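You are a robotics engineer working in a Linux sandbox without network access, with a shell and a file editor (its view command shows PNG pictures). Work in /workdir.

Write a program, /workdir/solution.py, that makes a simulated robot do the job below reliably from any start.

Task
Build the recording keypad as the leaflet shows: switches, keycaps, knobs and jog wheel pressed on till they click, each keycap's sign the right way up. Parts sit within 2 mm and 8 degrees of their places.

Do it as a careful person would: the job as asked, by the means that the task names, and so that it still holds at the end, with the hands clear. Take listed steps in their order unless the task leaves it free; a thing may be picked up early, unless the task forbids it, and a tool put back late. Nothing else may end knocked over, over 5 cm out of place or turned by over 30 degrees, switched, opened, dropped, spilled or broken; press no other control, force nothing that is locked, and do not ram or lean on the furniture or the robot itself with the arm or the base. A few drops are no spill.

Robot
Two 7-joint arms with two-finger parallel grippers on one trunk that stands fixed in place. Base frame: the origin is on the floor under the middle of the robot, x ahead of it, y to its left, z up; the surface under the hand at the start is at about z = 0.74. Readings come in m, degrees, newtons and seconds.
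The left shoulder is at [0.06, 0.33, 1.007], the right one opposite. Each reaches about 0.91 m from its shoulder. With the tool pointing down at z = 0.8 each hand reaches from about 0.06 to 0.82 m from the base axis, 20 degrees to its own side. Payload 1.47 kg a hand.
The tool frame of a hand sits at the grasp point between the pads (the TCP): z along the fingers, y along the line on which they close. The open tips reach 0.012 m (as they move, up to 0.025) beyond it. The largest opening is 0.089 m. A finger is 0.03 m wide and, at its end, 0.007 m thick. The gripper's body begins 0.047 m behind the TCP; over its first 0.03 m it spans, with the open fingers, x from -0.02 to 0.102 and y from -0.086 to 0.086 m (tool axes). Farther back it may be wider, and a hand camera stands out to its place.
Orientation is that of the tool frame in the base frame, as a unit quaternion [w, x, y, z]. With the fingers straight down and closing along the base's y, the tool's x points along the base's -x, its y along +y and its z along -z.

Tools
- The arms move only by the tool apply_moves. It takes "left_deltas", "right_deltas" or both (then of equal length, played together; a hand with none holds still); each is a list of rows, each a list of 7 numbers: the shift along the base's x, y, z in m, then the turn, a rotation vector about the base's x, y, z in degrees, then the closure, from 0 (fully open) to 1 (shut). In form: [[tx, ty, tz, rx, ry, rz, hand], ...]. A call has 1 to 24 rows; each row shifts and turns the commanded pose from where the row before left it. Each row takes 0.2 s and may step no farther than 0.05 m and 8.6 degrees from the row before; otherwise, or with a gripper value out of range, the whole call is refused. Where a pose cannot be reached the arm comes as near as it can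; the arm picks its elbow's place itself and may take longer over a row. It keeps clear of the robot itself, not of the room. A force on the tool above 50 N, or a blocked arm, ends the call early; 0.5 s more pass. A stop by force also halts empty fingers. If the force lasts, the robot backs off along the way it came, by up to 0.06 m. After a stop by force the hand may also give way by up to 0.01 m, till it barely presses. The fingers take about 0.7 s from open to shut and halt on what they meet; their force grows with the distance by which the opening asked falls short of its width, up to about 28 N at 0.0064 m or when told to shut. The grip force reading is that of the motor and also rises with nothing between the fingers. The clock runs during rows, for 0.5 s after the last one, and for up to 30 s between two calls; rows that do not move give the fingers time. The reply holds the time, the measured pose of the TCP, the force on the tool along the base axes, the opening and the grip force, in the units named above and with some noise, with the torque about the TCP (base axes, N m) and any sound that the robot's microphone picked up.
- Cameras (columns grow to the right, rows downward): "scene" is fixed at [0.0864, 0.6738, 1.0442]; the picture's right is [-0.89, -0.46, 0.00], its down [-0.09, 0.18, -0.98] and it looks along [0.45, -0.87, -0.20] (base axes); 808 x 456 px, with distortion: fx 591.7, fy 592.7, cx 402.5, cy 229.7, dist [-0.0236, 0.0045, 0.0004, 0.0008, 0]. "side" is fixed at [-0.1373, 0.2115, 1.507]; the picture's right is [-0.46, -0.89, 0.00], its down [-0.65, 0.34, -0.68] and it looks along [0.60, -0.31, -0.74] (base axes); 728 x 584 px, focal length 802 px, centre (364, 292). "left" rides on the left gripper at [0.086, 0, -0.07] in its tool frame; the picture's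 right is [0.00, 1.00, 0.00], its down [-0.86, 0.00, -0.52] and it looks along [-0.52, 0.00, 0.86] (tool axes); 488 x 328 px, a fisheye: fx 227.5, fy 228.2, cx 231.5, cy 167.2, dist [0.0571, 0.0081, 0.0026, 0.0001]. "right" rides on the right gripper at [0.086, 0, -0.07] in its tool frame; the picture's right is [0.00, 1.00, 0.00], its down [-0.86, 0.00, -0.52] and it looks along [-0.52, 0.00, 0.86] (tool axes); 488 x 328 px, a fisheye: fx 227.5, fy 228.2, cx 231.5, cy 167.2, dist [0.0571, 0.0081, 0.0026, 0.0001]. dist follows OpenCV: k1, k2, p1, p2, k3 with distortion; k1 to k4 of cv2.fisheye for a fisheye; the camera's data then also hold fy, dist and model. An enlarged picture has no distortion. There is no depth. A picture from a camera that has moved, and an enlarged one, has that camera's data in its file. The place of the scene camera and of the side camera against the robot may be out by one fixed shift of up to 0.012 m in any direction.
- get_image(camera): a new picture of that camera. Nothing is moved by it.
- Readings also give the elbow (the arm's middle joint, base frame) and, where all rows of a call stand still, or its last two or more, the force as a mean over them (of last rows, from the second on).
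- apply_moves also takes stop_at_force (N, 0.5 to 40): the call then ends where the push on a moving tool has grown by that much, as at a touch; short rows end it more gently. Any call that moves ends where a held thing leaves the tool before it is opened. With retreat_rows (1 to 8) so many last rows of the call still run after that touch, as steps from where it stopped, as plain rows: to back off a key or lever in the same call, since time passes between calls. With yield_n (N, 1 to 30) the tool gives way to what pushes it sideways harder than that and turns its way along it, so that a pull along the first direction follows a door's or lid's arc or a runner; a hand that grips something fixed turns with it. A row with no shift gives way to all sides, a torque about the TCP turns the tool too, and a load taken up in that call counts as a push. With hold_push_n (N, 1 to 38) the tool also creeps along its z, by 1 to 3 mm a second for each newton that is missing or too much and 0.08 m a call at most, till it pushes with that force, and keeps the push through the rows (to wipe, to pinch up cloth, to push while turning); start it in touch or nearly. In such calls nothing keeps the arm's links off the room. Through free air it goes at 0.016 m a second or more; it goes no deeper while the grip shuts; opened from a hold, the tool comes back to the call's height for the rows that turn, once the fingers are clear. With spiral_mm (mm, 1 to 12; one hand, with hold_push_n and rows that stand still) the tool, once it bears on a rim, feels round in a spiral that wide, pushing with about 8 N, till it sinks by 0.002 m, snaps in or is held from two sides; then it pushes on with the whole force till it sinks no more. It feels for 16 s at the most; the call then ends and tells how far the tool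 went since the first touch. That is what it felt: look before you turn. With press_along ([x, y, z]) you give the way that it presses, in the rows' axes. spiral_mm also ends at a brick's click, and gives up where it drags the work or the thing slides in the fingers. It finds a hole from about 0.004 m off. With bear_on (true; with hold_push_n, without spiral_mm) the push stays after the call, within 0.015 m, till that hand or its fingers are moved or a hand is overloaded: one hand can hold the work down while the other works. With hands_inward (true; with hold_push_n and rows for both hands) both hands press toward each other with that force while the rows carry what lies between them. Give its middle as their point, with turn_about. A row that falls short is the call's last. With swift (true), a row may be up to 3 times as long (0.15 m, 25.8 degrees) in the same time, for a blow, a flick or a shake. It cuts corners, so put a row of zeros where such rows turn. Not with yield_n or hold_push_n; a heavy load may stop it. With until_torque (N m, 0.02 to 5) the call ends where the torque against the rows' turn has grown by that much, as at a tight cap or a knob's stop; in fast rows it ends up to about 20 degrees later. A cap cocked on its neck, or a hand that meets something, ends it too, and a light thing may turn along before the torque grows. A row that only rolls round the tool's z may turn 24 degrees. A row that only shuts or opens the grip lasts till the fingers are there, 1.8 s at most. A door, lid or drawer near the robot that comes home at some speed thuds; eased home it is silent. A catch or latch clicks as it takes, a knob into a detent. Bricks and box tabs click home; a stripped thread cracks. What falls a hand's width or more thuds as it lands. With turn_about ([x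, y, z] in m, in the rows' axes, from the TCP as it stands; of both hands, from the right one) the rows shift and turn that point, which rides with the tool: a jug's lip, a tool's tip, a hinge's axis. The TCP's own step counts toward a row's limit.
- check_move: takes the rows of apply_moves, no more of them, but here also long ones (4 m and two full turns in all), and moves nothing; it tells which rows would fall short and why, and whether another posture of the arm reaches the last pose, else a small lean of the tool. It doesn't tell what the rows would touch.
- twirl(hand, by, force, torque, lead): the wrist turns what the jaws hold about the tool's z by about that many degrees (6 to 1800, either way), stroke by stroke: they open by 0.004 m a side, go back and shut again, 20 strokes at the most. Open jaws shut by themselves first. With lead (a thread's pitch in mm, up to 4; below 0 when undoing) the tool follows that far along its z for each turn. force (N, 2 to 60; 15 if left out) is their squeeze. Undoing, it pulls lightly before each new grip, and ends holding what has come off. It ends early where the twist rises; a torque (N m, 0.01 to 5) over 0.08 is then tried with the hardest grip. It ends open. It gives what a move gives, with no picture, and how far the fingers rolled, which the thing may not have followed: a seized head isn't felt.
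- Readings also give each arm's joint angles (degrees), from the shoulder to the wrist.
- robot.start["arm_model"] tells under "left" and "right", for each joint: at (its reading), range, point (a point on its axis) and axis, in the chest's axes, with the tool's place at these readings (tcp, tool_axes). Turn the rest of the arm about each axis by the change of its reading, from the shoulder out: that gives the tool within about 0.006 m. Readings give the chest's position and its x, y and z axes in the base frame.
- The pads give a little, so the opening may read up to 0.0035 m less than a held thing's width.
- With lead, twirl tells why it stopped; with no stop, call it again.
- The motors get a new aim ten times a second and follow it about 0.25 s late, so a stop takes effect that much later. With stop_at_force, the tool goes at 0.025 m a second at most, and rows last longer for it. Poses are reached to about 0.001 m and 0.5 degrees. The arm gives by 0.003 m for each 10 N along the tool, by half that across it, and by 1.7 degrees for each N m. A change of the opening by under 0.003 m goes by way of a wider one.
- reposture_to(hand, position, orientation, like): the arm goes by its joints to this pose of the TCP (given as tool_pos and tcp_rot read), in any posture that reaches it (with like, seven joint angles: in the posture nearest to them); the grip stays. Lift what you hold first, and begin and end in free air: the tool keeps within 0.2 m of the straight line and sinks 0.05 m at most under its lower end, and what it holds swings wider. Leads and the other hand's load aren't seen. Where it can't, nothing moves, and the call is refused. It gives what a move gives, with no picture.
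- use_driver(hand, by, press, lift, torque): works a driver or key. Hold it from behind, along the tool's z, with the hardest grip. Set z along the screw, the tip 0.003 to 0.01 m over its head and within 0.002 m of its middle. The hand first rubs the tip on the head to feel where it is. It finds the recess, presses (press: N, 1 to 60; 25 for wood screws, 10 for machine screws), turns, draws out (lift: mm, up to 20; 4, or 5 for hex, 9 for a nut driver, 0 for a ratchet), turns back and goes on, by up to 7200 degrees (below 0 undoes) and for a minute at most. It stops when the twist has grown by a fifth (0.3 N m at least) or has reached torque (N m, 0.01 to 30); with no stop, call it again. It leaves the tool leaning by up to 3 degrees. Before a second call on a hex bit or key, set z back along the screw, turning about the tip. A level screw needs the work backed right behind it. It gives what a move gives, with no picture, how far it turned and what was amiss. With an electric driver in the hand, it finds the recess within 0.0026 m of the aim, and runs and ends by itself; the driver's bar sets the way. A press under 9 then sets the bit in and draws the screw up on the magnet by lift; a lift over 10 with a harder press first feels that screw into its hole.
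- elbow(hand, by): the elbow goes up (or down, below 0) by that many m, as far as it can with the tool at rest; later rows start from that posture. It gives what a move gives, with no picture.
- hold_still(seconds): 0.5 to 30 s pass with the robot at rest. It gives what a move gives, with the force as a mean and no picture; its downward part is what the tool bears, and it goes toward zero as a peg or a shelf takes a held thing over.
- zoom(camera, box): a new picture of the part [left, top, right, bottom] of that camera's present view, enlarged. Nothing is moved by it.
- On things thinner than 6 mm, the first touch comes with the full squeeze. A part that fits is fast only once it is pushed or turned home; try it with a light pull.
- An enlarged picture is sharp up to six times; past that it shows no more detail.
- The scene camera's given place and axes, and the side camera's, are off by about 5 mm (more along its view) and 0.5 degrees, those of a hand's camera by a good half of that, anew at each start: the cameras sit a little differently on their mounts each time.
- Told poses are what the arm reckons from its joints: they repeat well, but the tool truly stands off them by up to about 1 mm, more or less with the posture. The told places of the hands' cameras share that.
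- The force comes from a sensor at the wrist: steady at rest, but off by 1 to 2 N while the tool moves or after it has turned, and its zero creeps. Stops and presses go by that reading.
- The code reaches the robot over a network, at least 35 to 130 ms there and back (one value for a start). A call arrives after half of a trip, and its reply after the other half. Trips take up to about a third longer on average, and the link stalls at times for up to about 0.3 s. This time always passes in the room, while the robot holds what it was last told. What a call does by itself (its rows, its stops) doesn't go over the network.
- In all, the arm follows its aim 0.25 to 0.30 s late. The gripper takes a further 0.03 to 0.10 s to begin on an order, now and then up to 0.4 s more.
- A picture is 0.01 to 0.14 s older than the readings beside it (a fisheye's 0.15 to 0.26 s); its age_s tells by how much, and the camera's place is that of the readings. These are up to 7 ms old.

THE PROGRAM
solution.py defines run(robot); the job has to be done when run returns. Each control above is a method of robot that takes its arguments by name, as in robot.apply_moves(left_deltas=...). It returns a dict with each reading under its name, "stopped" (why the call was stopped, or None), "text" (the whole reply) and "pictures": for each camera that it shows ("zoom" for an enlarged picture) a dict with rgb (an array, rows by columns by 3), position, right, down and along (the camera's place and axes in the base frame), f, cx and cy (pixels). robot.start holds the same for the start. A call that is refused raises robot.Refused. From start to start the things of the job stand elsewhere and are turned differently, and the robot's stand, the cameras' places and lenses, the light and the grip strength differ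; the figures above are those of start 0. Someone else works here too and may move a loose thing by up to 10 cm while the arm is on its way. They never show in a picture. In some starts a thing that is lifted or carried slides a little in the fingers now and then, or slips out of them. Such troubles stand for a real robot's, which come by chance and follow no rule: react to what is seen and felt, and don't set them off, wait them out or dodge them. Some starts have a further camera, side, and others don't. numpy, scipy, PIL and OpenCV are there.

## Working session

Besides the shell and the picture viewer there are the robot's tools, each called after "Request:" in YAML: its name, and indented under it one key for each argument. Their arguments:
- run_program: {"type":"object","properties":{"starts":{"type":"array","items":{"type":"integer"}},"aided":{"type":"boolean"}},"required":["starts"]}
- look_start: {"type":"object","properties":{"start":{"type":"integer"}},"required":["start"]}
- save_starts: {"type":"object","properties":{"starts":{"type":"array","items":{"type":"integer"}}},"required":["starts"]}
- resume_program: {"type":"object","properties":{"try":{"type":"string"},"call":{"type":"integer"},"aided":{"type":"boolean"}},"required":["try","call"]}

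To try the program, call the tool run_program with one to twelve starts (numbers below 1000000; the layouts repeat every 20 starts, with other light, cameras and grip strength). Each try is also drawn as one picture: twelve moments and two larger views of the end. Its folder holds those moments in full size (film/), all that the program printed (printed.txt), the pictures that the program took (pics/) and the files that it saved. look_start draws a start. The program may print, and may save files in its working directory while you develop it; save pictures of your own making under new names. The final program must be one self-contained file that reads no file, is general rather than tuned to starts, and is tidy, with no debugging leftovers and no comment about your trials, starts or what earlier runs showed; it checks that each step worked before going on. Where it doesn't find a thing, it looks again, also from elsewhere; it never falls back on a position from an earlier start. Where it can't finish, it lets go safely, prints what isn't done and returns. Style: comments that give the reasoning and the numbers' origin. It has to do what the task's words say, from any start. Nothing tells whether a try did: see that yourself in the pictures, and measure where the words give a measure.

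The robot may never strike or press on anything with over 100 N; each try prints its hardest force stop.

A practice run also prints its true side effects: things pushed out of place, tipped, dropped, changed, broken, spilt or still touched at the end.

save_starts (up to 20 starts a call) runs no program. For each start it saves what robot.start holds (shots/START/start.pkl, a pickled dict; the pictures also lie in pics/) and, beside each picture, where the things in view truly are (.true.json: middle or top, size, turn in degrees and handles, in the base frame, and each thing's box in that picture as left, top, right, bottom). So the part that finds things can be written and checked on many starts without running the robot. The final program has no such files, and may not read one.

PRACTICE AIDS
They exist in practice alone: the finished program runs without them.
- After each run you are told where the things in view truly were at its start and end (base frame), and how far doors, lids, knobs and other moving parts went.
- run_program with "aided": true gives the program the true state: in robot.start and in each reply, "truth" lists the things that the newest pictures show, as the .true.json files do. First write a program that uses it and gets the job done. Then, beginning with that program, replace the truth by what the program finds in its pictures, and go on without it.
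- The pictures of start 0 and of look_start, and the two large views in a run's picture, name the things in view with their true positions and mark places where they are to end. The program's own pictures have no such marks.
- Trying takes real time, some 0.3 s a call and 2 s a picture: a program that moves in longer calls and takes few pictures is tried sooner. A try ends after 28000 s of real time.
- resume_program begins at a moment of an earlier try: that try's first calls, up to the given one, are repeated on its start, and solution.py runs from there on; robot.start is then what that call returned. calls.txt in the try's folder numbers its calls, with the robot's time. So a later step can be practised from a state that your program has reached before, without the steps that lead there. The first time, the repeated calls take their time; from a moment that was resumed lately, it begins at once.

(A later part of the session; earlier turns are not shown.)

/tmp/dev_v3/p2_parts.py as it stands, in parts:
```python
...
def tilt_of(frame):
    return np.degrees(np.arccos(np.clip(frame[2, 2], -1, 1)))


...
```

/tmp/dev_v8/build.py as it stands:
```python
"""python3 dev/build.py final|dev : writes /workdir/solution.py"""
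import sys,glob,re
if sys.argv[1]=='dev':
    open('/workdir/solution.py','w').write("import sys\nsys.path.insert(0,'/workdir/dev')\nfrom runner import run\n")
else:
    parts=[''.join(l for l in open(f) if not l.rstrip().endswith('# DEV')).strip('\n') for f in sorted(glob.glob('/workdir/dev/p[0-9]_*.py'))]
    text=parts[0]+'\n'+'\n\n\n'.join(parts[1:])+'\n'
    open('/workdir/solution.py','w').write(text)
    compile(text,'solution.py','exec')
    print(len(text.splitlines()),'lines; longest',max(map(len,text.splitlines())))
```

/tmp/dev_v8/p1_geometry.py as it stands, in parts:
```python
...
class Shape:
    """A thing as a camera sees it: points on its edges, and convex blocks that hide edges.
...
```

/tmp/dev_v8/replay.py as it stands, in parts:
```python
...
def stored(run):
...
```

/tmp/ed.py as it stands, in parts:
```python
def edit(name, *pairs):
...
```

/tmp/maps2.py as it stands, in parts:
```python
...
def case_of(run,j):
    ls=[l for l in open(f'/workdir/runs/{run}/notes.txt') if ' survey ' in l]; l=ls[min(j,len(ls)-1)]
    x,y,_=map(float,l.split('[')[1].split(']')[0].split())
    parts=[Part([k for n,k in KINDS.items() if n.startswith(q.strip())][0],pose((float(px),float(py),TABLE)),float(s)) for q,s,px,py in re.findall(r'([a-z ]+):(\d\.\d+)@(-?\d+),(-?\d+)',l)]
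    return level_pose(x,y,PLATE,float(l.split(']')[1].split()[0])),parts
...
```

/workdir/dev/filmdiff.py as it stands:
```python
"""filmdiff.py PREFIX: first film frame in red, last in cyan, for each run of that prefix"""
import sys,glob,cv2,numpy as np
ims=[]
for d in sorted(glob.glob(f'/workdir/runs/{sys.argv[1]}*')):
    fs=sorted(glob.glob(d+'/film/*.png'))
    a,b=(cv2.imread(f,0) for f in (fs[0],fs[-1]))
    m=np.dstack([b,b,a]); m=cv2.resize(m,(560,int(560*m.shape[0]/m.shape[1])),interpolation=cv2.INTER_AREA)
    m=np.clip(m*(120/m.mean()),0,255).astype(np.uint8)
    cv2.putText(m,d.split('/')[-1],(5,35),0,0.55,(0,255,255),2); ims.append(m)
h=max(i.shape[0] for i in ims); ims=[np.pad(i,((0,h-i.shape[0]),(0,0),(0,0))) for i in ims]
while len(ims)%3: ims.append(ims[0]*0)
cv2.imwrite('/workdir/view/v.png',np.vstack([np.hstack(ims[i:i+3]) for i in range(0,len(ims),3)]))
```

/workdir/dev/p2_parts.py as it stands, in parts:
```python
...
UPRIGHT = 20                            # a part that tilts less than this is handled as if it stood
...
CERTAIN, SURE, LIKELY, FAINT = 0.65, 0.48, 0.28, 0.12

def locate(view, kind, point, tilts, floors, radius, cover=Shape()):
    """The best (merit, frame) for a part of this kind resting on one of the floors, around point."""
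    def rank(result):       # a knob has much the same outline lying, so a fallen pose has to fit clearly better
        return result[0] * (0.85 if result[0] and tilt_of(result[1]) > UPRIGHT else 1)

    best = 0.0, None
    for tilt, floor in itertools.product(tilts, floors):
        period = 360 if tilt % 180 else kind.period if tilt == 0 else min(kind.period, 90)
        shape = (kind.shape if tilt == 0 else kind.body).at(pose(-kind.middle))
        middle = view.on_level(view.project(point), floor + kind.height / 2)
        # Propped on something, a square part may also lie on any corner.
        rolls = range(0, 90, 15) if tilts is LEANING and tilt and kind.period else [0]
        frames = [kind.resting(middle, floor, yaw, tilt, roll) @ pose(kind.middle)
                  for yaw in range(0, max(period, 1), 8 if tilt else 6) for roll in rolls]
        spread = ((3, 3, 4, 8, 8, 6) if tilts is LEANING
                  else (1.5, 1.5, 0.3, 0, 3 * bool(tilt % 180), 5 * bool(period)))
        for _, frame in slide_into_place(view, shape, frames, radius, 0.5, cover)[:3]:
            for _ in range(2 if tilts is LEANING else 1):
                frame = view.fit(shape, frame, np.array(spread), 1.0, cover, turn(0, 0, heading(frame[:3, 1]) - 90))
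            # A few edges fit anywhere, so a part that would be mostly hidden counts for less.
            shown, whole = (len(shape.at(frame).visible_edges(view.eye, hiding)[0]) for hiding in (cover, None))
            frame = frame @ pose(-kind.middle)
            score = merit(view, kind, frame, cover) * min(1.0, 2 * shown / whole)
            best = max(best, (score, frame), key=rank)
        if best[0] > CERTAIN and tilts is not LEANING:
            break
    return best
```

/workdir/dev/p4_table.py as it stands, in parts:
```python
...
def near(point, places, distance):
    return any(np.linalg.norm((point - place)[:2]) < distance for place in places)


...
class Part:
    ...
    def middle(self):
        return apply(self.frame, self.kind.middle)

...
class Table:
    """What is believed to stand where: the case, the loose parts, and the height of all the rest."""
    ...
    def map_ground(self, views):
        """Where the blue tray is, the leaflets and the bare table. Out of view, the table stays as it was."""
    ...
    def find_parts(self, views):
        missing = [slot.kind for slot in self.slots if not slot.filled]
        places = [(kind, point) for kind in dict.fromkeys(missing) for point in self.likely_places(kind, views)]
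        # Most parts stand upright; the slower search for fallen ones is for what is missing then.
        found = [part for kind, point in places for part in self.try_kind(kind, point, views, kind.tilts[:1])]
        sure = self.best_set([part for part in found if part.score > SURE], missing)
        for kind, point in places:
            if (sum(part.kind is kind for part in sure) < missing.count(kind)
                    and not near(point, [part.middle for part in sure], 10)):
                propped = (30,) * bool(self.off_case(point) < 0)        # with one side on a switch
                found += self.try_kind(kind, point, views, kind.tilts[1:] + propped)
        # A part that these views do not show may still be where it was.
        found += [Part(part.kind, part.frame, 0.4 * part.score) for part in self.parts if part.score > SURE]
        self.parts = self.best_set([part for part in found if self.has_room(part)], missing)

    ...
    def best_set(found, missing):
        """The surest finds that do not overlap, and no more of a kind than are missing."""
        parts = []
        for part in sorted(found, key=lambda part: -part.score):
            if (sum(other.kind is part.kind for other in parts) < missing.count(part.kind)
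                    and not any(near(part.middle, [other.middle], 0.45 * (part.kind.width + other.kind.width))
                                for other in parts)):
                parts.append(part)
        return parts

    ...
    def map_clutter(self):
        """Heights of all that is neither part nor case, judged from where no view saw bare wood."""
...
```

View /workdir/view/v.png

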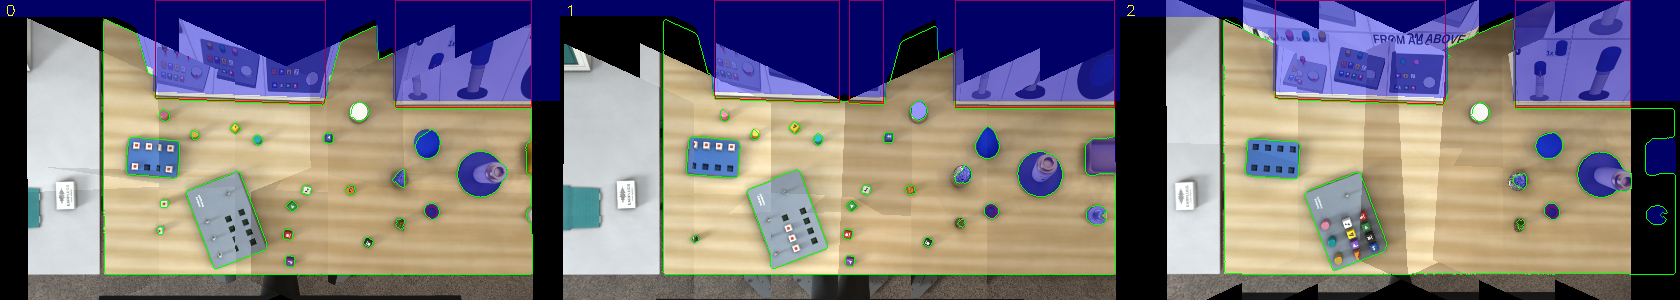

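```bash
cd /workdir; cat > /tmp/e6.py <<'EOF'
import sys; sys.path.insert(0,'/tmp')
from ed import edit
edit('p2_parts.py',
('''def locate(view, kind, point, tilts, floors, radius, cover=Shape()):
    """The best (merit, frame) for a part of this kind resting on one of the floors, around point."""
    def rank(result):       # a knob has much the same outline lying, so a fallen pose has to fit clearly better
        return result[0] * (0.85 if result[0] and tilt_of(result[1]) > UPRIGHT else 1)

''','''def rank(score, frame):
    """Few parts lie, and a knob has much the same outline either way, so a fallen pose has to fit clearly better."""
    return score * (0.85 if score and tilt_of(frame) > UPRIGHT else 1)


def locate(view, kind, point, tilts, floors, radius, cover=Shape()):
    """The best (merit, frame) for a part of this kind resting on one of the floors, around point."""
'''),
('''key=rank)''','''key=lambda result: rank(*result))'''))
edit('p4_table.py',
('''        sure = self.best_set([part for part in found if part.score > SURE], missing)
''','''        for part, known in itertools.product(found, self.parts):
            if (part.score > LIKELY and part.kind is known.kind and known.upright
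                    and near(part.middle, [known.middle], 6)):
                part.score = max(part.score, known.score)       # seen again where it was, it is as sure as before
        sure = self.best_set([part for part in found if part.score > SURE], missing)
'''),
('''key=lambda part: -part.score):''','''key=lambda part: -rank(part.score, part.frame)):'''))
EOF
python3 /tmp/e6.py; cat > /tmp/t237.py <<'EOF'
import sys; sys.path.insert(0,'/tmp')
from maps2 import *
T=Table(); S=stored('022_start237')
for j in 0,1:
    T.case,_=case_of('022_start237',j)
    if j:
        for s in [T.slots[i] for i in range(4)]: s.filled=True
    T.map_ground(S[j]); T.find_parts(S[j]); T.map_clutter()
    print(j,len(T.parts),[(p.kind.name[:5],round(float(p.score),2),*p.middle[:2].round().astype(int).tolist(),round(tilt_of(p.frame))) for p in T.parts])
EOF
timeout 400 python3 /tmp/t237.py; python3 dev/build.py final; awk 'length>120' solution.py; python3 dev/build.py dev
```

```text
0 20 [('red k', 0.83, 364, -21, 0), ('purpl', 0.83, 298, -26, 0), ('green', 0.78, 434, -31, 0), ('blue ', 0.78, 603, -123, 0), ('black', 0.76, 344, -221, 0), ('orang', 0.71, 473, -178, 0), ('teal ', 0.68, 596, 53, 0), ('white', 0.66, 474, -67, 0), ('gold ', 0.61, 609, 210, 0), ('jog w', 0.6, 663, -198, 0), ('yello', 0.59, 627, 110, 0), ('pink ', 0.56, 656, 285, 0), ('switc', 0.53, 575, 296, 0), ('switc', 0.51, 524, 270, 0), ('switc', 0.51, 573, 267, 0), ('switc', 0.5, 579, 328, 0), ('switc', 0.47, 531, 362, 0), ('switc', 0.45, 376, 297, 0), ('switc', 0.45, 441, 285, 0), ('switc', 0.38, 579, 359, 0)]
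1 16 [('red k', 0.85, 364, -21, 0), ('green', 0.83, 434, -31, 0), ('purpl', 0.83, 298, -26, 0), ('blue ', 0.78, 603, -123, 0), ('black', 0.76, 344, -221, 0), ('orang', 0.71, 474, -178, 0), ('yello', 0.69, 627, 110, 0), ('teal ', 0.68, 596, 53, 0), ('white', 0.66, 474, -67, 0), ('gold ', 0.63, 609, 210, 0), ('jog w', 0.6, 661, -198, 0), ('pink ', 0.6, 656, 285, 0), ('switc', 0.54, 576, 327, 0), ('switc', 0.53, 578, 356, 0), ('switc', 0.53, 574, 298, 0), ('switc', 0.51, 571, 268, 0)]
1759 lines; longest 120
```

Request:
run_program:
  starts: [260,400,403,414,415,416,421,427,428,433,434,442]

```text
start 260: the program ran to its end; ended at 763 s after 498 calls; force stops 0; side effects: none; picture: runs/026_start260/film.png
truly, at the start (base frame, m): keypad case middle [0.326, -0.034, 0.757], turned -179.0 degrees; key switch middle [0.26, 0.135, 0.749], turned 103.0 degrees; key switch middle [0.303, 0.083, 0.749], turned -5.0 degrees; key switch middle [0.369, 0.069, 0.749], turned -148.0 degrees; key switch middle [0.387, 0.115, 0.754], turned -90.0 degrees; key switch middle [0.544, 0.171, 0.749], turned 171.0 degrees; key switch middle [0.437, 0.175, 0.754], turned -90.0 degrees; key switch middle [0.437, 0.145, 0.754], turned -90.0 degrees; key switch middle [0.534, 0.024, 0.749], turned -116.0 degrees; blue keycap middle [0.503, -0.183, 0.745], turned -66.0 degrees; black keycap middle [0.465, -0.396, 0.745], turned 80.0 degrees; green keycap middle [0.545, -0.304, 0.745], turned -117.0 degrees; red keycap middle [0.464, -0.09, 0.745], turned 11.0 degrees; orange keycap middle [0.431, -0.324, 0.745], turned 29.0 degrees; purple keycap middle [0.337, -0.149, 0.745], turned -179.0 degrees; yellow keycap middle [0.494, -0.231, 0.745], turned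 -94.0 degrees
truly, at the end (base frame, m): keypad case middle [0.325, -0.034, 0.757], turned -178.0 degrees; key switch middle [0.347, -0.032, 0.763], turned 92.0 degrees; key switch middle [0.322, -0.033, 0.763], turned 1.0 degrees; key switch middle [0.346, 0.013, 0.763], turned -178.0 degrees; key switch middle [0.372, -0.032, 0.763], turned -88.0 degrees; key switch middle [0.321, 0.012, 0.763], turned 92.0 degrees; key switch middle [0.371, 0.013, 0.763], turned -89.0 degrees; key switch middle [0.396, 0.014, 0.763], turned -178.0 degrees; key switch middle [0.397, -0.031, 0.763], turned -89.0 degrees; blue keycap middle [0.396, 0.014, 0.775], turned -179.0 degrees; black keycap middle [0.371, 0.013, 0.775], turned -178.0 degrees; green keycap middle [0.346, 0.013, 0.775], turned -178.0 degrees; red keycap middle [0.321, 0.012, 0.775], turned -178.0 degrees; orange keycap middle [0.397, -0.031, 0.775], turned -178.0 degrees; purple keycap middle [0.372, -0.032, 0.775], turned -179.0 degrees; yellow keycap middle [0.347, -0.032, 0.775], turned -178.0 degrees
orange keycap: the fingers did not close on the orange keycap
orange keycap: the part has slipped out of the fingers
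All parts clicked and were seen home.
real 1432

start 400: the program ran to its end; ended at 698 s after 487 calls; force stops 0; side effects: none; picture: runs/026_start400/film.png
truly, at the start (base frame, m): keypad case middle [0.326, -0.034, 0.757], turned -179.0 degrees; key switch middle [0.26, 0.135, 0.749], turned 103.0 degrees; key switch middle [0.303, 0.083, 0.749], turned -5.0 degrees; key switch middle [0.369, 0.069, 0.749], turned -148.0 degrees; key switch middle [0.387, 0.115, 0.754], turned -90.0 degrees; key switch middle [0.544, 0.171, 0.749], turned 171.0 degrees; key switch middle [0.437, 0.175, 0.754], turned -90.0 degrees; key switch middle [0.437, 0.145, 0.754], turned -90.0 degrees; key switch middle [0.534, 0.024, 0.749], turned -116.0 degrees; blue keycap middle [0.503, -0.183, 0.745], turned -66.0 degrees; black keycap middle [0.465, -0.396, 0.745], turned 80.0 degrees; green keycap middle [0.545, -0.304, 0.745], turned -117.0 degrees; red keycap middle [0.464, -0.09, 0.745], turned 11.0 degrees; orange keycap middle [0.431, -0.324, 0.745], turned 29.0 degrees; purple keycap middle [0.337, -0.149, 0.745], turned -179.0 degrees; yellow keycap middle [0.494, -0.231, 0.745], turned -94.0 degrees
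truly, at the end (base frame, m): keypad case middle [0.326, -0.034, 0.757], turned -179.0 degrees; key switch middle [0.373, -0.032, 0.763], turned 92.0 degrees; key switch middle [0.348, -0.032, 0.763], turned 2.0 degrees; key switch middle [0.398, -0.031, 0.763], turned -88.0 degrees; key switch middle [0.321, 0.012, 0.763], turned -89.0 degrees; key switch middle [0.346, 0.013, 0.763], turned 92.0 degrees; key switch middle [0.371, 0.013, 0.763], turned -88.0 degrees; key switch middle [0.396, 0.014, 0.763], turned -178.0 degrees; key switch middle [0.323, -0.033, 0.763], turned -89.0 degrees; blue keycap middle [0.396, 0.014, 0.775], turned -178.0 degrees; black keycap middle [0.371, 0.013, 0.775], turned -178.0 degrees; green keycap middle [0.346, 0.013, 0.775], turned -179.0 degrees; red keycap middle [0.321, 0.012, 0.775], turned -178.0 degrees; orange keycap middle [0.398, -0.031, 0.775], turned -178.0 degrees; purple keycap middle [0.373, -0.032, 0.775], turned -178.0 degrees; yellow keycap middle [0.348, -0.032, 0.775], turned -179.0 degrees
black keycap: the part has slipped out of the fingers
All parts clicked and were seen home.
real 1302

start 403: the program ran to its end; ended at 976 s after 592 calls; force stops 0; side effects: none; picture: runs/026_start403/film.png
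truly, at the start (base frame, m): keypad case middle [0.578, 0.062, 0.757], turned -98.0 degrees; key switch middle [0.373, 0.274, 0.749], turned -50.0 degrees; key switch middle [0.338, 0.265, 0.749], turned 97.0 degrees; key switch middle [0.32, 0.121, 0.749], turned 168.0 degrees; key switch middle [0.437, 0.215, 0.754], turned -90.0 degrees; key switch middle [0.487, 0.305, 0.754], turned -90.0 degrees; key switch middle [0.487, 0.275, 0.754], turned -90.0 degrees; key switch middle [0.487, 0.245, 0.754], turned -90.0 degrees; key switch middle [0.487, 0.215, 0.754], turned -90.0 degrees; blue keycap middle [0.484, -0.127, 0.745], turned -109.0 degrees; black keycap middle [0.437, -0.212, 0.745], turned 168.0 degrees; green keycap middle [0.64, -0.163, 0.745], turned -42.0 degrees; red keycap middle [0.378, -0.067, 0.745], turned 108.0 degrees; orange keycap middle [0.466, -0.248, 0.745], turned -172.0 degrees; purple keycap middle [0.421, -0.162, 0.745], turned 39.0 degrees; yellow keycap middle [0.594, -0.145, 0.745], turned -179.0 degrees
truly, at the end (base frame, m): keypad case middle [0.577, 0.062, 0.757], turned -98.0 degrees; key switch middle [0.541, 0.14, 0.763], turned -8.0 degrees; key switch middle [0.538, 0.115, 0.763], turned 82.0 degrees; key switch middle [0.576, 0.059, 0.763], turned 172.0 degrees; key switch middle [0.579, 0.084, 0.763], turned -99.0 degrees; key switch middle [0.535, 0.09, 0.763], turned -98.0 degrees; key switch middle [0.531, 0.065, 0.763], turned 172.0 degrees; key switch middle [0.583, 0.109, 0.763], turned -98.0 degrees; key switch middle [0.586, 0.134, 0.763], turned -98.0 degrees; blue keycap middle [0.541, 0.14, 0.775], turned -97.0 degrees; black keycap middle [0.538, 0.115, 0.775], turned -97.0 degrees; green keycap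 middle [0.535, 0.09, 0.775], turned -97.0 degrees; red keycap middle [0.531, 0.065, 0.775], turned -98.0 degrees; orange keycap middle [0.586, 0.134, 0.775], turned -98.0 degrees; purple keycap middle [0.583, 0.109, 0.775], turned -98.0 degrees; yellow keycap middle [0.579, 0.084, 0.775], turned -98.0 degrees
switch: the part has slipped out of the fingers
switch: the switch is not where it was seen
jog wheel: the part has slipped out of the fingers
All parts clicked and were seen home.
real 1780

start 414: the program ran to its end; ended at 626 s after 443 calls; force stops 0; side effects: none; picture: runs/026_start414/film.png
truly, at the start (base frame, m): keypad case middle [0.494, -0.023, 0.757], turned -6.0 degrees; key switch middle [0.42, 0.211, 0.749], turned 60.0 degrees; key switch middle [0.435, 0.259, 0.749], turned -171.0 degrees; key switch middle [0.425, 0.123, 0.749], turned 178.0 degrees; key switch middle [0.403, 0.163, 0.749], turned -81.0 degrees; key switch middle [0.561, 0.191, 0.754], turned -99.0 degrees; key switch middle [0.616, 0.168, 0.749], turned 133.0 degrees; key switch middle [0.552, 0.132, 0.754], turned -99.0 degrees; key switch middle [0.547, 0.102, 0.754], turned -99.0 degrees; blue keycap middle [0.638, -0.109, 0.745], turned -60.0 degrees; black keycap middle [0.544, -0.295, 0.745], turned -52.0 degrees; green keycap middle [0.656, -0.198, 0.745], turned 112.0 degrees; red keycap middle [0.455, -0.18, 0.745], turned -113.0 degrees; orange keycap middle [0.468, -0.265, 0.745], turned -112.0 degrees; purple keycap middle [0.383, -0.182, 0.745], turned -79.0 degrees; yellow keycap middle [0.577, -0.167, 0.745], turned -89.0 degrees
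truly, at the end (base frame, m): keypad case middle [0.494, -0.023, 0.757], turned -6.0 degrees; key switch middle [0.472, -0.021, 0.763], turned 84.0 degrees; key switch middle [0.497, -0.024, 0.763], turned 175.0 degrees; key switch middle [0.422, -0.016, 0.763], turned 174.0 degrees; key switch middle [0.447, -0.019, 0.763], turned -95.0 degrees; key switch middle [0.443, -0.064, 0.763], turned -96.0 degrees; key switch middle [0.418, -0.061, 0.763], turned 85.0 degrees; key switch middle [0.492, -0.069, 0.763], turned -96.0 degrees; key switch middle [0.468, -0.066, 0.763], turned 175.0 degrees; blue keycap middle [0.418, -0.061, 0.775], turned -5.0 degrees; black keycap middle [0.443, -0.064, 0.775], turned -6.0 degrees; green keycap middle [0.468, -0.066, 0.775], turned -6.0 degrees; red keycap middle [0.492, -0.069, 0.775], turned -6.0 degrees; orange keycap middle [0.422, -0.016, 0.775], turned -6.0 degrees; purple keycap middle [0.447, -0.019, 0.775], turned -6.0 degrees; yellow keycap middle [0.472, -0.021, 0.775], turned -6.0 degrees
All parts clicked and were seen home.
real 1324

start 415: the program ran to its end; ended at 956 s after 562 calls; force stops 0; side effects: none; picture: runs/026_start415/film.png
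truly, at the start (base frame, m): keypad case middle [0.587, 0.096, 0.757], turned -173.0 degrees; key switch middle [0.41, 0.367, 0.749], turned 84.0 degrees; key switch middle [0.376, 0.281, 0.749], turned -118.0 degrees; key switch middle [0.365, 0.319, 0.749], turned 138.0 degrees; key switch middle [0.446, 0.151, 0.749], turned -145.0 degrees; key switch middle [0.537, 0.355, 0.754], turned -90.0 degrees; key switch middle [0.646, 0.286, 0.749], turned -179.0 degrees; key switch middle [0.537, 0.295, 0.754], turned -90.0 degrees; key switch middle [0.515, 0.21, 0.749], turned -110.0 degrees; blue keycap middle [0.488, -0.109, 0.745], turned 70.0 degrees; black keycap middle [0.384, -0.169, 0.745], turned 149.0 degrees; green keycap middle [0.578, -0.082, 0.745], turned -98.0 degrees; red keycap middle [0.396, 0.067, 0.745], turned -90.0 degrees; orange keycap middle [0.467, -0.229, 0.745], turned 153.0 degrees; purple keycap middle [0.435, -0.023, 0.745], turned 33.0 degrees; yellow keycap middle [0.582, -0.037, 0.745], turned -94.0 degrees
truly, at the end (base frame, m): keypad case middle [0.587, 0.096, 0.757], turned -173.0 degrees; key switch middle [0.578, 0.141, 0.763], turned 97.0 degrees; key switch middle [0.603, 0.144, 0.763], turned -173.0 degrees; key switch middle [0.628, 0.147, 0.763], turned -174.0 degrees; key switch middle [0.584, 0.097, 0.763], turned -173.0 degrees; key switch middle [0.653, 0.15, 0.763], turned -84.0 degrees; key switch middle [0.658, 0.106, 0.763], turned -173.0 degrees; key switch middle [0.608, 0.1, 0.763], turned -84.0 degrees; key switch middle [0.633, 0.103, 0.763], turned -83.0 degrees; blue keycap middle [0.653, 0.15, 0.775], turned -173.0 degrees; black keycap middle [0.628, 0.147, 0.775], turned -173.0 degrees; green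 keycap middle [0.603, 0.144, 0.775], turned -174.0 degrees; red keycap middle [0.578, 0.141, 0.775], turned -173.0 degrees; orange keycap middle [0.658, 0.106, 0.775], turned -173.0 degrees; purple keycap middle [0.633, 0.103, 0.775], turned -173.0 degrees; yellow keycap middle [0.608, 0.1, 0.775], turned -173.0 degrees
switch: the part has slipped out of the fingers
jog wheel: the jog wheel is not where it was seen
All parts clicked and were seen home.
real 1676

start 416: the program ran to its end; ended at 856 s after 550 calls; force stops 0; side effects: none; picture: runs/026_start416/film.png
truly, at the start (base frame, m): keypad case middle [0.568, 0.111, 0.757], turned 5.0 degrees; key switch middle [0.459, 0.389, 0.749], turned -33.0 degrees; key switch middle [0.472, 0.297, 0.749], turned 32.0 degrees; key switch middle [0.403, 0.201, 0.749], turned -64.0 degrees; key switch middle [0.429, 0.268, 0.749], turned 88.0 degrees; key switch middle [0.501, 0.335, 0.749], turned -67.0 degrees; key switch middle [0.571, 0.39, 0.749], turned 10.0 degrees; key switch middle [0.636, 0.27, 0.754], turned -73.0 degrees; key switch middle [0.644, 0.241, 0.754], turned -73.0 degrees; blue keycap middle [0.5, -0.075, 0.745], turned -65.0 degrees; black keycap middle [0.423, -0.175, 0.745], turned -77.0 degrees; green keycap middle [0.741, -0.016, 0.745], turned -96.0 degrees; red keycap middle [0.401, 0.08, 0.745], turned -84.0 degrees; orange keycap middle [0.604, -0.128, 0.745], turned 119.0 degrees; purple keycap middle [0.549, -0.118, 0.745], turned -162.0 degrees; yellow keycap middle [0.722, -0.055, 0.745], turned 149.0 degrees
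truly, at the end (base frame, m): keypad case middle [0.568, 0.111, 0.757], turned 5.0 degrees; key switch middle [0.571, 0.111, 0.763], turned -85.0 degrees; key switch middle [0.575, 0.066, 0.763], turned 5.0 degrees; key switch middle [0.496, 0.104, 0.763], turned 5.0 degrees; key switch middle [0.521, 0.106, 0.763], turned 95.0 degrees; key switch middle [0.546, 0.108, 0.763], turned -85.0 degrees; key switch middle [0.5, 0.059, 0.763], turned 5.0 degrees; key switch middle [0.525, 0.061, 0.763], turned -85.0 degrees; key switch middle [0.55, 0.064, 0.763], turned -85.0 degrees; blue keycap middle [0.5, 0.059, 0.775], turned 5.0 degrees; black keycap middle [0.525, 0.061, 0.775], turned 5.0 degrees; green keycap middle [0.55, 0.064, 0.775], turned 5.0 degrees; red keycap middle [0.575, 0.066, 0.775], turned 5.0 degrees; orange keycap middle [0.496, 0.104, 0.775], turned 5.0 degrees; purple keycap middle [0.521, 0.106, 0.775], turned 5.0 degrees; yellow keycap middle [0.546, 0.108, 0.775], turned 4.0 degrees
switch: the fingers did not close on the switch
All parts clicked and were seen home.
real 1555

start 421: the program ran to its end; ended at 727 s after 501 calls; force stops 0; side effects: none; picture: runs/026_start421/film.png
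truly, at the start (base frame, m): keypad case middle [0.515, 0.077, 0.757], turned 173.0 degrees; key switch middle [0.638, 0.327, 0.749], turned -140.0 degrees; key switch middle [0.407, 0.299, 0.749], turned -158.0 degrees; key switch middle [0.534, 0.291, 0.754], turned -88.0 degrees; key switch middle [0.417, 0.24, 0.749], turned 97.0 degrees; key switch middle [0.673, 0.315, 0.749], turned 97.0 degrees; key switch middle [0.583, 0.323, 0.754], turned -88.0 degrees; key switch middle [0.584, 0.293, 0.754], turned -88.0 degrees; key switch middle [0.717, 0.194, 0.749], turned 50.0 degrees; blue keycap middle [0.594, -0.125, 0.745], turned -101.0 degrees; black keycap middle [0.508, -0.155, 0.745], turned -66.0 degrees; green keycap middle [0.61, -0.053, 0.745], turned -120.0 degrees; red keycap middle [0.536, -0.092, 0.745], turned -114.0 degrees; orange keycap middle [0.564, -0.192, 0.745], turned -165.0 degrees; purple keycap middle [0.497, -0.05, 0.745], turned 39.0 degrees; yellow keycap middle [0.66, 0.115, 0.745], turned -165.0 degrees
truly, at the end (base frame, m): keypad case middle [0.515, 0.077, 0.757], turned 173.0 degrees; key switch middle [0.542, 0.12, 0.763], turned 173.0 degrees; key switch middle [0.537, 0.075, 0.763], turned 173.0 degrees; key switch middle [0.562, 0.073, 0.763], turned -96.0 degrees; key switch middle [0.587, 0.07, 0.763], turned 83.0 degrees; key switch middle [0.592, 0.114, 0.763], turned 83.0 degrees; key switch middle [0.567, 0.117, 0.763], turned -97.0 degrees; key switch middle [0.512, 0.078, 0.763], turned 173.0 degrees; key switch middle [0.517, 0.123, 0.763], turned 82.0 degrees; blue keycap middle [0.592, 0.114, 0.775], turned 172.0 degrees; black keycap middle [0.567, 0.117, 0.775], turned 174.0 degrees; green keycap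 middle [0.542, 0.12, 0.775], turned 173.0 degrees; red keycap middle [0.517, 0.123, 0.775], turned 173.0 degrees; orange keycap middle [0.587, 0.07, 0.775], turned 173.0 degrees; purple keycap middle [0.562, 0.073, 0.775], turned 174.0 degrees; yellow keycap middle [0.537, 0.075, 0.775], turned 173.0 degrees
jog wheel: the part has slipped out of the fingers
All parts clicked and were seen home.
real 1377

start 427: the program ran to its end; ended at 630 s after 432 calls; force stops 0; side effects: none; picture: runs/026_start427/film.png
truly, at the start (base frame, m): keypad case middle [0.327, -0.088, 0.757], turned -177.0 degrees; key switch middle [0.394, 0.248, 0.754], turned -93.0 degrees; key switch middle [0.392, 0.218, 0.754], turned -93.0 degrees; key switch middle [0.339, 0.163, 0.749], turned -8.0 degrees; key switch middle [0.335, 0.029, 0.749], turned -98.0 degrees; key switch middle [0.444, 0.245, 0.754], turned -93.0 degrees; key switch middle [0.442, 0.215, 0.754], turned -93.0 degrees; key switch middle [0.441, 0.185, 0.754], turned -93.0 degrees; key switch middle [0.44, 0.093, 0.749], turned -38.0 degrees; blue keycap middle [0.477, -0.264, 0.745], turned 144.0 degrees; black keycap middle [0.33, -0.296, 0.745], turned 111.0 degrees; green keycap middle [0.561, -0.221, 0.745], turned -29.0 degrees; red keycap middle [0.315, -0.189, 0.745], turned -96.0 degrees; orange keycap middle [0.52, -0.345, 0.745], turned -140.0 degrees; purple keycap middle [0.411, -0.263, 0.745], turned -13.0 degrees; yellow keycap middle [0.488, -0.195, 0.745], turned -82.0 degrees
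truly, at the end (base frame, m): keypad case middle [0.326, -0.089, 0.757], turned -178.0 degrees; key switch middle [0.396, -0.041, 0.763], turned -177.0 degrees; key switch middle [0.371, -0.041, 0.763], turned -88.0 degrees; key switch middle [0.347, -0.087, 0.763], turned 2.0 degrees; key switch middle [0.397, -0.085, 0.763], turned -88.0 degrees; key switch middle [0.321, -0.043, 0.763], turned -178.0 degrees; key switch middle [0.346, -0.042, 0.763], turned -178.0 degrees; key switch middle [0.322, -0.088, 0.763], turned -178.0 degrees; key switch middle [0.372, -0.086, 0.763], turned -88.0 degrees; blue keycap middle [0.396, -0.041, 0.775], turned -178.0 degrees; black keycap middle [0.371, -0.041, 0.775], turned -178.0 degrees; green keycap middle [0.346, -0.042, 0.775], turned -177.0 degrees; red keycap middle [0.321, -0.043, 0.775], turned -178.0 degrees; orange keycap middle [0.397, -0.085, 0.775], turned -178.0 degrees; purple keycap middle [0.372, -0.086, 0.775], turned -177.0 degrees; yellow keycap middle [0.347, -0.087, 0.775], turned -177.0 degrees
All parts clicked and were seen home.
real 1355

start 428: the program ran to its end; ended at 679 s after 466 calls; force stops 0; side effects: none; picture: runs/026_start428/film.png
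truly, at the start (base frame, m): keypad case middle [0.462, 0.06, 0.757], turned -90.0 degrees; key switch middle [0.396, 0.294, 0.754], turned -95.0 degrees; key switch middle [0.271, 0.248, 0.749], turned 38.0 degrees; key switch middle [0.498, 0.272, 0.749], turned -38.0 degrees; key switch middle [0.289, 0.117, 0.749], turned -110.0 degrees; key switch middle [0.445, 0.336, 0.748], turned -81.0 degrees; key switch middle [0.443, 0.26, 0.754], turned -95.0 degrees; key switch middle [0.441, 0.23, 0.754], turned -95.0 degrees; key switch middle [0.439, 0.2, 0.754], turned -95.0 degrees; blue keycap middle [0.369, -0.169, 0.745], turned 73.0 degrees; black keycap middle [0.305, -0.227, 0.745], turned 91.0 degrees; green keycap middle [0.492, -0.224, 0.745], turned -86.0 degrees; red keycap middle [0.308, -0.047, 0.745], turned -145.0 degrees; orange keycap middle [0.337, -0.296, 0.745], turned -163.0 degrees; purple keycap middle [0.337, -0.124, 0.745], turned -148.0 degrees; yellow keycap middle [0.603, -0.039, 0.745], turned -62.0 degrees
truly, at the end (base frame, m): keypad case middle [0.461, 0.06, 0.757], turned -90.0 degrees; key switch middle [0.415, 0.107, 0.763], turned -180.0 degrees; key switch middle [0.46, 0.107, 0.763], turned 0.0 degrees; key switch middle [0.415, 0.082, 0.763], turned -89.0 degrees; key switch middle [0.46, 0.132, 0.763], turned -89.0 degrees; key switch middle [0.415, 0.057, 0.763], turned 90.0 degrees; key switch middle [0.415, 0.132, 0.763], turned -90.0 degrees; key switch middle [0.46, 0.057, 0.763], turned -90.0 degrees; key switch middle [0.46, 0.082, 0.763], turned -90.0 degrees; blue keycap middle [0.415, 0.132, 0.775], turned -89.0 degrees; black keycap middle [0.415, 0.107, 0.775], turned -89.0 degrees; green keycap middle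 [0.415, 0.082, 0.775], turned -89.0 degrees; red keycap middle [0.415, 0.057, 0.775], turned -90.0 degrees; orange keycap middle [0.46, 0.132, 0.775], turned -90.0 degrees; purple keycap middle [0.46, 0.107, 0.775], turned -90.0 degrees; yellow keycap middle [0.46, 0.082, 0.775], turned -89.0 degrees
All parts clicked and were seen home.
real 1333

start 433: the program ran to its end; ended at 667 s after 449 calls; force stops 0; side effects: none; picture: runs/026_start433/film.png
truly, at the start (base frame, m): keypad case middle [0.553, 0.124, 0.757], turned 175.0 degrees; key switch middle [0.371, 0.415, 0.749], turned 132.0 degrees; key switch middle [0.456, 0.382, 0.754], turned -91.0 degrees; key switch middle [0.408, 0.375, 0.749], turned -93.0 degrees; key switch middle [0.379, 0.246, 0.749], turned -6.0 degrees; key switch middle [0.507, 0.411, 0.754], turned -91.0 degrees; key switch middle [0.506, 0.381, 0.754], turned -91.0 degrees; key switch middle [0.402, 0.295, 0.749], turned -154.0 degrees; key switch middle [0.506, 0.321, 0.754], turned -91.0 degrees; blue keycap middle [0.419, 0.024, 0.745], turned -104.0 degrees; black keycap middle [0.433, -0.173, 0.745], turned 113.0 degrees; green keycap middle [0.6, -0.057, 0.745], turned 131.0 degrees; red keycap middle [0.386, 0.143, 0.745], turned 114.0 degrees; orange keycap middle [0.416, -0.118, 0.745], turned -69.0 degrees; purple keycap middle [0.359, 0.067, 0.745], turned -132.0 degrees; yellow keycap middle [0.539, -0.042, 0.745], turned -117.0 degrees
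truly, at the end (base frame, m): keypad case middle [0.553, 0.123, 0.757], turned 175.0 degrees; key switch middle [0.55, 0.125, 0.763], turned 85.0 degrees; key switch middle [0.629, 0.163, 0.763], turned -95.0 degrees; key switch middle [0.554, 0.17, 0.763], turned -95.0 degrees; key switch middle [0.6, 0.12, 0.763], turned -5.0 degrees; key switch middle [0.604, 0.165, 0.763], turned 174.0 degrees; key switch middle [0.579, 0.167, 0.763], turned -95.0 degrees; key switch middle [0.575, 0.123, 0.763], turned 176.0 degrees; key switch middle [0.625, 0.118, 0.763], turned -95.0 degrees; blue keycap middle [0.629, 0.163, 0.775], turned 174.0 degrees; black keycap middle [0.604, 0.165, 0.775], turned 175.0 degrees; green keycap middle [0.579, 0.167, 0.775], turned 174.0 degrees; red keycap middle [0.554, 0.17, 0.775], turned 175.0 degrees; orange keycap middle [0.625, 0.118, 0.775], turned 175.0 degrees; purple keycap middle [0.6, 0.12, 0.775], turned 175.0 degrees; yellow keycap middle [0.575, 0.123, 0.775], turned 175.0 degrees
All parts clicked and were seen home.
real 1326

start 434: the program ran to its end; ended at 641 s after 439 calls; force stops 0; side effects: none; picture: runs/026_start434/film.png
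truly, at the start (base frame, m): keypad case middle [0.494, -0.023, 0.757], turned -6.0 degrees; key switch middle [0.42, 0.211, 0.749], turned 60.0 degrees; key switch middle [0.435, 0.259, 0.749], turned -171.0 degrees; key switch middle [0.425, 0.123, 0.749], turned 178.0 degrees; key switch middle [0.403, 0.164, 0.749], turned -81.0 degrees; key switch middle [0.561, 0.191, 0.754], turned -99.0 degrees; key switch middle [0.616, 0.168, 0.749], turned 133.0 degrees; key switch middle [0.552, 0.132, 0.754], turned -99.0 degrees; key switch middle [0.547, 0.102, 0.754], turned -99.0 degrees; blue keycap middle [0.638, -0.108, 0.745], turned -60.0 degrees; black keycap middle [0.544, -0.295, 0.745], turned -52.0 degrees; green keycap middle [0.656, -0.198, 0.745], turned 112.0 degrees; red keycap middle [0.455, -0.18, 0.745], turned -113.0 degrees; orange keycap middle [0.468, -0.264, 0.745], turned -112.0 degrees; purple keycap middle [0.383, -0.182, 0.745], turned -79.0 degrees; yellow keycap middle [0.577, -0.167, 0.745], turned -89.0 degrees
truly, at the end (base frame, m): keypad case middle [0.494, -0.022, 0.757], turned -6.0 degrees; key switch middle [0.472, -0.021, 0.763], turned 84.0 degrees; key switch middle [0.418, -0.06, 0.763], turned 174.0 degrees; key switch middle [0.422, -0.016, 0.763], turned 174.0 degrees; key switch middle [0.447, -0.018, 0.763], turned -96.0 degrees; key switch middle [0.442, -0.063, 0.763], turned -96.0 degrees; key switch middle [0.497, -0.024, 0.763], turned 84.0 degrees; key switch middle [0.467, -0.066, 0.763], turned 173.0 degrees; key switch middle [0.492, -0.068, 0.763], turned -96.0 degrees; blue keycap middle [0.418, -0.06, 0.775], turned -6.0 degrees; black keycap middle [0.442, -0.063, 0.775], turned -6.0 degrees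; green keycap middle [0.467, -0.066, 0.775], turned -6.0 degrees; red keycap middle [0.492, -0.068, 0.775], turned -7.0 degrees; orange keycap middle [0.422, -0.016, 0.775], turned -6.0 degrees; purple keycap middle [0.447, -0.018, 0.775], turned -6.0 degrees; yellow keycap middle [0.472, -0.021, 0.775], turned -6.0 degrees
All parts clicked and were seen home.
real 1153

start 442: the program ran to its end; ended at 938 s after 595 calls; force stops 0; side effects: none; picture: runs/026_start442/film.png
truly, at the start (base frame, m): keypad case middle [0.441, 0.071, 0.757], turned -3.0 degrees; key switch middle [0.404, 0.319, 0.749], turned -69.0 degrees; key switch middle [0.477, 0.359, 0.749], turned -149.0 degrees; key switch middle [0.487, 0.245, 0.754], turned -90.0 degrees; key switch middle [0.595, 0.227, 0.749], turned -102.0 degrees; key switch middle [0.572, 0.311, 0.749], turned -144.0 degrees; key switch middle [0.701, 0.232, 0.749], turned 65.0 degrees; key switch middle [0.537, 0.245, 0.754], turned -90.0 degrees; key switch middle [0.537, 0.215, 0.754], turned -90.0 degrees; blue keycap middle [0.625, -0.054, 0.745], turned -118.0 degrees; black keycap middle [0.503, -0.251, 0.745], turned 162.0 degrees; green keycap middle [0.616, -0.12, 0.745], turned -7.0 degrees; red keycap middle [0.5, -0.142, 0.745], turned 18.0 degrees; orange keycap middle [0.556, -0.147, 0.745], turned 60.0 degrees; purple keycap middle [0.585, -0.071, 0.745], turned -67.0 degrees; yellow keycap middle [0.63, 0.09, 0.745], turned 122.0 degrees
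truly, at the end (base frame, m): keypad case middle [0.441, 0.071, 0.757], turned -3.0 degrees; key switch middle [0.369, 0.074, 0.763], turned -93.0 degrees; key switch middle [0.366, 0.03, 0.763], turned 177.0 degrees; key switch middle [0.394, 0.073, 0.763], turned -94.0 degrees; key switch middle [0.419, 0.072, 0.763], turned -93.0 degrees; key switch middle [0.416, 0.027, 0.763], turned 177.0 degrees; key switch middle [0.444, 0.07, 0.763], turned -3.0 degrees; key switch middle [0.441, 0.025, 0.763], turned -93.0 degrees; key switch middle [0.391, 0.028, 0.763], turned -94.0 degrees; blue keycap middle [0.366, 0.03, 0.775], turned -4.0 degrees; black keycap middle [0.391, 0.028, 0.775], turned -4.0 degrees; green keycap middle [0.416, 0.027, 0.775], turned -3.0 degrees; red keycap middle [0.441, 0.025, 0.775], turned -4.0 degrees; orange keycap middle [0.369, 0.074, 0.775], turned -3.0 degrees; purple keycap middle [0.394, 0.073, 0.775], turned -4.0 degrees; yellow keycap middle [0.419, 0.072, 0.775], turned -4.0 degrees
switch: the part has slipped out of the fingers
All parts clicked and were seen home.
real 1652
```

```bash
cd /workdir; python3 dev/filmdiff.py 026; cp view/v.png view/v1.png; cat dev/endview.py; timeout 300 python3 dev/endview.py 026_start260:325,-34,-178 026_start400:326,-34,-179 026_start403:577,62,-98 026_start414:494,-23,-6 026_start415:587,96,-173 026_start416:568,111,5 026_start421:515,77,173 026_start427:326,-89,-178 026_start428:461,60,-90 026_start433:553,123,175 026_start434:494,-22,-6 026_start442:441,71,-3; grep -h -c TROUBLE runs/026*/notes.txt | tr '\n' ' '; for s in 403 415 442 416; do echo == $s; grep -n "TROUBLE\|note \|/T\|propped\|examine\| move \|press more" runs/026_start$s/notes.txt | cut -c1-190; done
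```

```text
"""endview.py RUN:x,y,yaw ... : the last whole-keypad picture of a try, rectified onto the case at the keycaps' height"""
import sys,json,glob,cv2,numpy as np
tiles=[]
for a in sys.argv[1:]:
    run,c=a.split(':'); x,y,yaw=map(float,c.split(','))
    fs=sorted(glob.glob(f'/workdir/runs/{run}/pics/*_zoom.json'),key=lambda f:int(f.split('/')[-1].split('_')[0]))
    S=2.0; u,v=np.meshgrid(np.arange(-105,105,1/S),np.arange(76,-76,-1/S)); t=np.radians(yaw)
    P=np.stack([x+u*np.cos(t)-v*np.sin(t),y+u*np.sin(t)+v*np.cos(t),np.full_like(u,779)],-1)/1e3
    for f in fs[::-1]:
        d=json.load(open(f))
        if 0.945<d['position'][2]<1.1: break
    im=cv2.imread(f[:-4]+'png'); q=P-np.array(d['position'])
    z=q@np.array(d['along']); px=d['cx']+d['f']*(q@np.array(d['right']))/z; py=d['cy']+d['f']*(q@np.array(d['down']))/z
    out=cv2.remap(im,px.astype(np.float32),py.astype(np.float32),cv2.INTER_CUBIC)
    cv2.putText(out,f"{run[4:]} pic {f.split('/')[-1].split('_')[0]} ({len(fs)-1-fs.index(f)} later)",(3,14),0,0.5,(0,255,255),1); tiles.append(out)
while len(tiles)%3: tiles.append(np.zeros_like(tiles[0]))
cv2.imwrite('/workdir/view/v.png',np.vstack([np.hstack(tiles[i:i+3]) for i in range(0,len(tiles),3)]))
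2 1 3 0 2 1 1 0 0 0 0 1 == 403
55:163 t252 TROUBLE the part has slipped out of the fingers
56:187 t273 survey [578.23  62.28 762.  ] -98.2 gold k:0.71@597,247 red ke:0.69@378,-66 jog wh:0.68@579,-257 green :0.68@641,-162 yellow:0.65@594,-144 purple:0.65@422,-162 pink k:0.65@577,32
57:189 t307 examine 0.51 0.59 0 3
59:191 t341 examine 0.29 0.42 98 2
61:191 t341 TROUBLE the switch is not where it was seen
62:214 t394 survey [577.7   62.67 762.  ] -97.7 gold k:0.71@598,248 black :0.71@438,-212 red ke:0.69@378,-65 jog wh:0.68@579,-258 green :0.68@641,-162 yellow:0.65@594,-145 purple:0.65@421,-1
72:236 t454 plan left 0.7 move [482. 164. 770.] tw 67 lean -33 [464. 148. 746.] 65 [-0.5  0.  26. ]
77:248 t475 plan left 1.6 move [482. 164. 771.] tw 61 lean -34 [470. 153. 740.] -59 [-0.5  0.  27.5]
82:260 t498 plan left 5.2 move [469. 165. 775.] tw -62 lean 0 [350. 148. 740.] -53 [11.   0.  25.9]
104:293 t549 plan right 5.7 move [ 467. -259.  768.] tw 88 lean 0 [348.  25. 740.] 93 [11.   0.  22.7]
149:396 t700 plan right 4.6 move [ 438. -208.  769.] tw 60 lean 15 [ 525. -138.  740.] 100 [-10.    0.   21.5]
229:539 t897 TROUBLE the part has slipped out of the fingers
237:580 t954 press more spiral True [ 0.1 -0.5  0.5] [0.3 0.4 1.3] ): it sank and bears again, or is held fro
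== 415
55:158 t263 TROUBLE the part has slipped out of the fingers
56:182 t287 survey [586.27  96.35 762.  ] -173.1 gold k:0.75@642,322 red ke:0.71@396,68 black :0.68@384,-169 yellow:0.68@582,-37 pink k:0.68@597,371 green :0.67@578,-82 teal k:0.66@677,243 p
57:184 t323 examine 0.27 0.85 0 93
58:184 t323 inspect switch 0.81 (([602.5, 144.2, 764.1]), 100, 93) propped
59:184 t323 plan left 8.6 move [592. 144. 788.] tw 23 lean 0 [593. 143. 773.] 23 [11. -0. 24.]
72:217 t400 plan left 5.9 move [404. 179. 768.] tw 39 lean 0 [409. 187. 749.] -96 [ 0.  0. 20.]
77:229 t422 plan left 1.9 move [394. 163. 770.] tw -93 lean -34 [404. 180. 740.] -80 [-3.   0.  29.5]
105:272 t487 plan left 44.4 move [ 465. -232.  769.] tw -63 lean 15 [390. 272. 740.] -62 [-10.    0.   21.5]
142:356 t620 plan right 5.8 move [ 477. -105.  768.] tw -49 lean 0 [418. -65. 740.] -12 [11.   0.  22.7]
193:461 t772 press more spiral True [-0.  -0.2  0.3] [0.3 0.4 0.8] : it sank and bears again, or is held from
210:493 t819 press more spiral True [ 0.1 -0.3 -1.1] [-0.1 -0.2  0.1] : it sank and bears again, or is held from
225:500 t830 examine 0.19 0.41 87 86
226:500 t830 inspect jog wheel 0.37 (([631.5, 120.9, 780.8]), 6, 86) propped
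227:502 t848 examine 0.12 0.57 92 88
228:502 t848 inspect jog wheel 0.53 (([626.2, 101.6, 777.1]), -62, 88) propped
229:502 t848 TROUBLE the jog wheel is not where it was seen
232:527 t905 plan left 3.8 move [699. -52. 767.] tw 1 lean 15 [ 545. -132.  740.] 14 [-3.   0.  19.4]
== 442
39:130 t222 TROUBLE the part has slipped out of the fingers
40:154 t245 survey [442.02  70.09 762.  ] -3.3 teal k:0.73@689,104 red ke:0.70@500,-142 blue k:0.70@626,-54 purple:0.68@585,-72 yellow:0.68@632,89 white :0.68@609,20 pink k:0.68@659,293 gold
42:156 t279 plan left 5.4 move [474. 364. 775.] tw -64 lean 0 [408. 328. 740.] -60 [ 6.   0.  25.9]
55:185 t322 plan left 4.9 move [531. 215. 780.] tw 13 lean 0 [410. 202. 740.] 20 [ 6.   0.  25.9]
68:214 t364 plan left 12.0 move [581. 317. 775.] tw 37 lean 0 [408. 328. 740.] 35 [-11.    0.   25.9]
81:242 t405 plan left 6.5 move [372. 264. 768.] tw -42 lean 0 [ 400. -205.  749.] -87 [-0.  0. 20.]
86:254 t426 plan left 2.6 move [ 426. -187.  766.] tw -89 lean 62 [ 407. -200.  740.] -81 [-5.5  0.  28.5]
108:288 t480 plan left 4.6 move [ 547. -142.  768.] tw 14 lean 0 [ 408. -200.  740.] -64 [11.   0.  22.7]
145:377 t603 plan left 4.8 move [616. -49. 768.] tw 6 lean 0 [ 408. -200.  740.] 119 [11.   0.  22.7]
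158:411 t661 plan right 22.3 move [ 500. -257.  768.] tw -117 lean 0 [ 408. -200.  740.] -38 [-6.   0.  22.7]
171:440 t708 plan right 4.5 move [ 617. -114.  768.] tw 62 lean 0 [ 408. -200.  740.] 62 [-6.   0.  22.7]
184:470 t753 plan right 4.4 move [ 498. -137.  768.] tw -96 lean 0 [ 405. -148.  740.] -101 [ 6.   0.  22.7]
221:541 t854 press more spiral True [-0.1  0.2 -1.6] [0.1 0.3 0.3] : it sank and bears again, or is held from
252:583 t916 press more spiral True [-0.1 -0.3  0.5] [ 0.1 -0.1  0.5] ): it sank and bears again, or is held fro
== 416
15:69 t148 TROUBLE the fingers did not close on the switch
16:93 t171 survey [567.45 110.63 762.  ] 4.8 red ke:0.82@400,81 teal k:0.78@692,329 purple:0.74@550,-119 black :0.73@423,-175 gold k:0.68@734,216 blue k:0.66@500,-75 pink k:0.66@681,406 whit
58:195 t328 plan left 5.1 move [637. 239. 780.] tw 25 lean 0 [455. 308. 740.] 19 [ 6.   0.  25.9]
71:227 t369 plan left 0.1 move [435. 194. 770.] tw 72 lean 22 [440. 201. 740.] 78 [ 0.   0.  22.5]
109:302 t490 plan right 38.6 move [722. -55. 768.] tw -53 lean 0 [592. -92. 740.] 125 [ 0.   0.  22.7]
146:386 t610 plan right 16.0 move [745. -17. 769.] tw -31 lean 15 [ 528. -130.  740.] 60 [-10.    0.   21.5]
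178:442 t697 plan left 5.3 move [728. 208. 770.] tw 70 lean 0 [460. 270. 740.] 70 [11.   0.  21.5]
221:516 t798 plan right 5.2 move [ 717. -137.  768.] tw 74 lean 15 [ 535. -132.  740.] 68 [-3.   0.  19.4]
231:542 t844 press more spiral True [-0.3 -0.   0.8] [-0.1 -0.8  0.5] : it sank and bears again, or is held from
```

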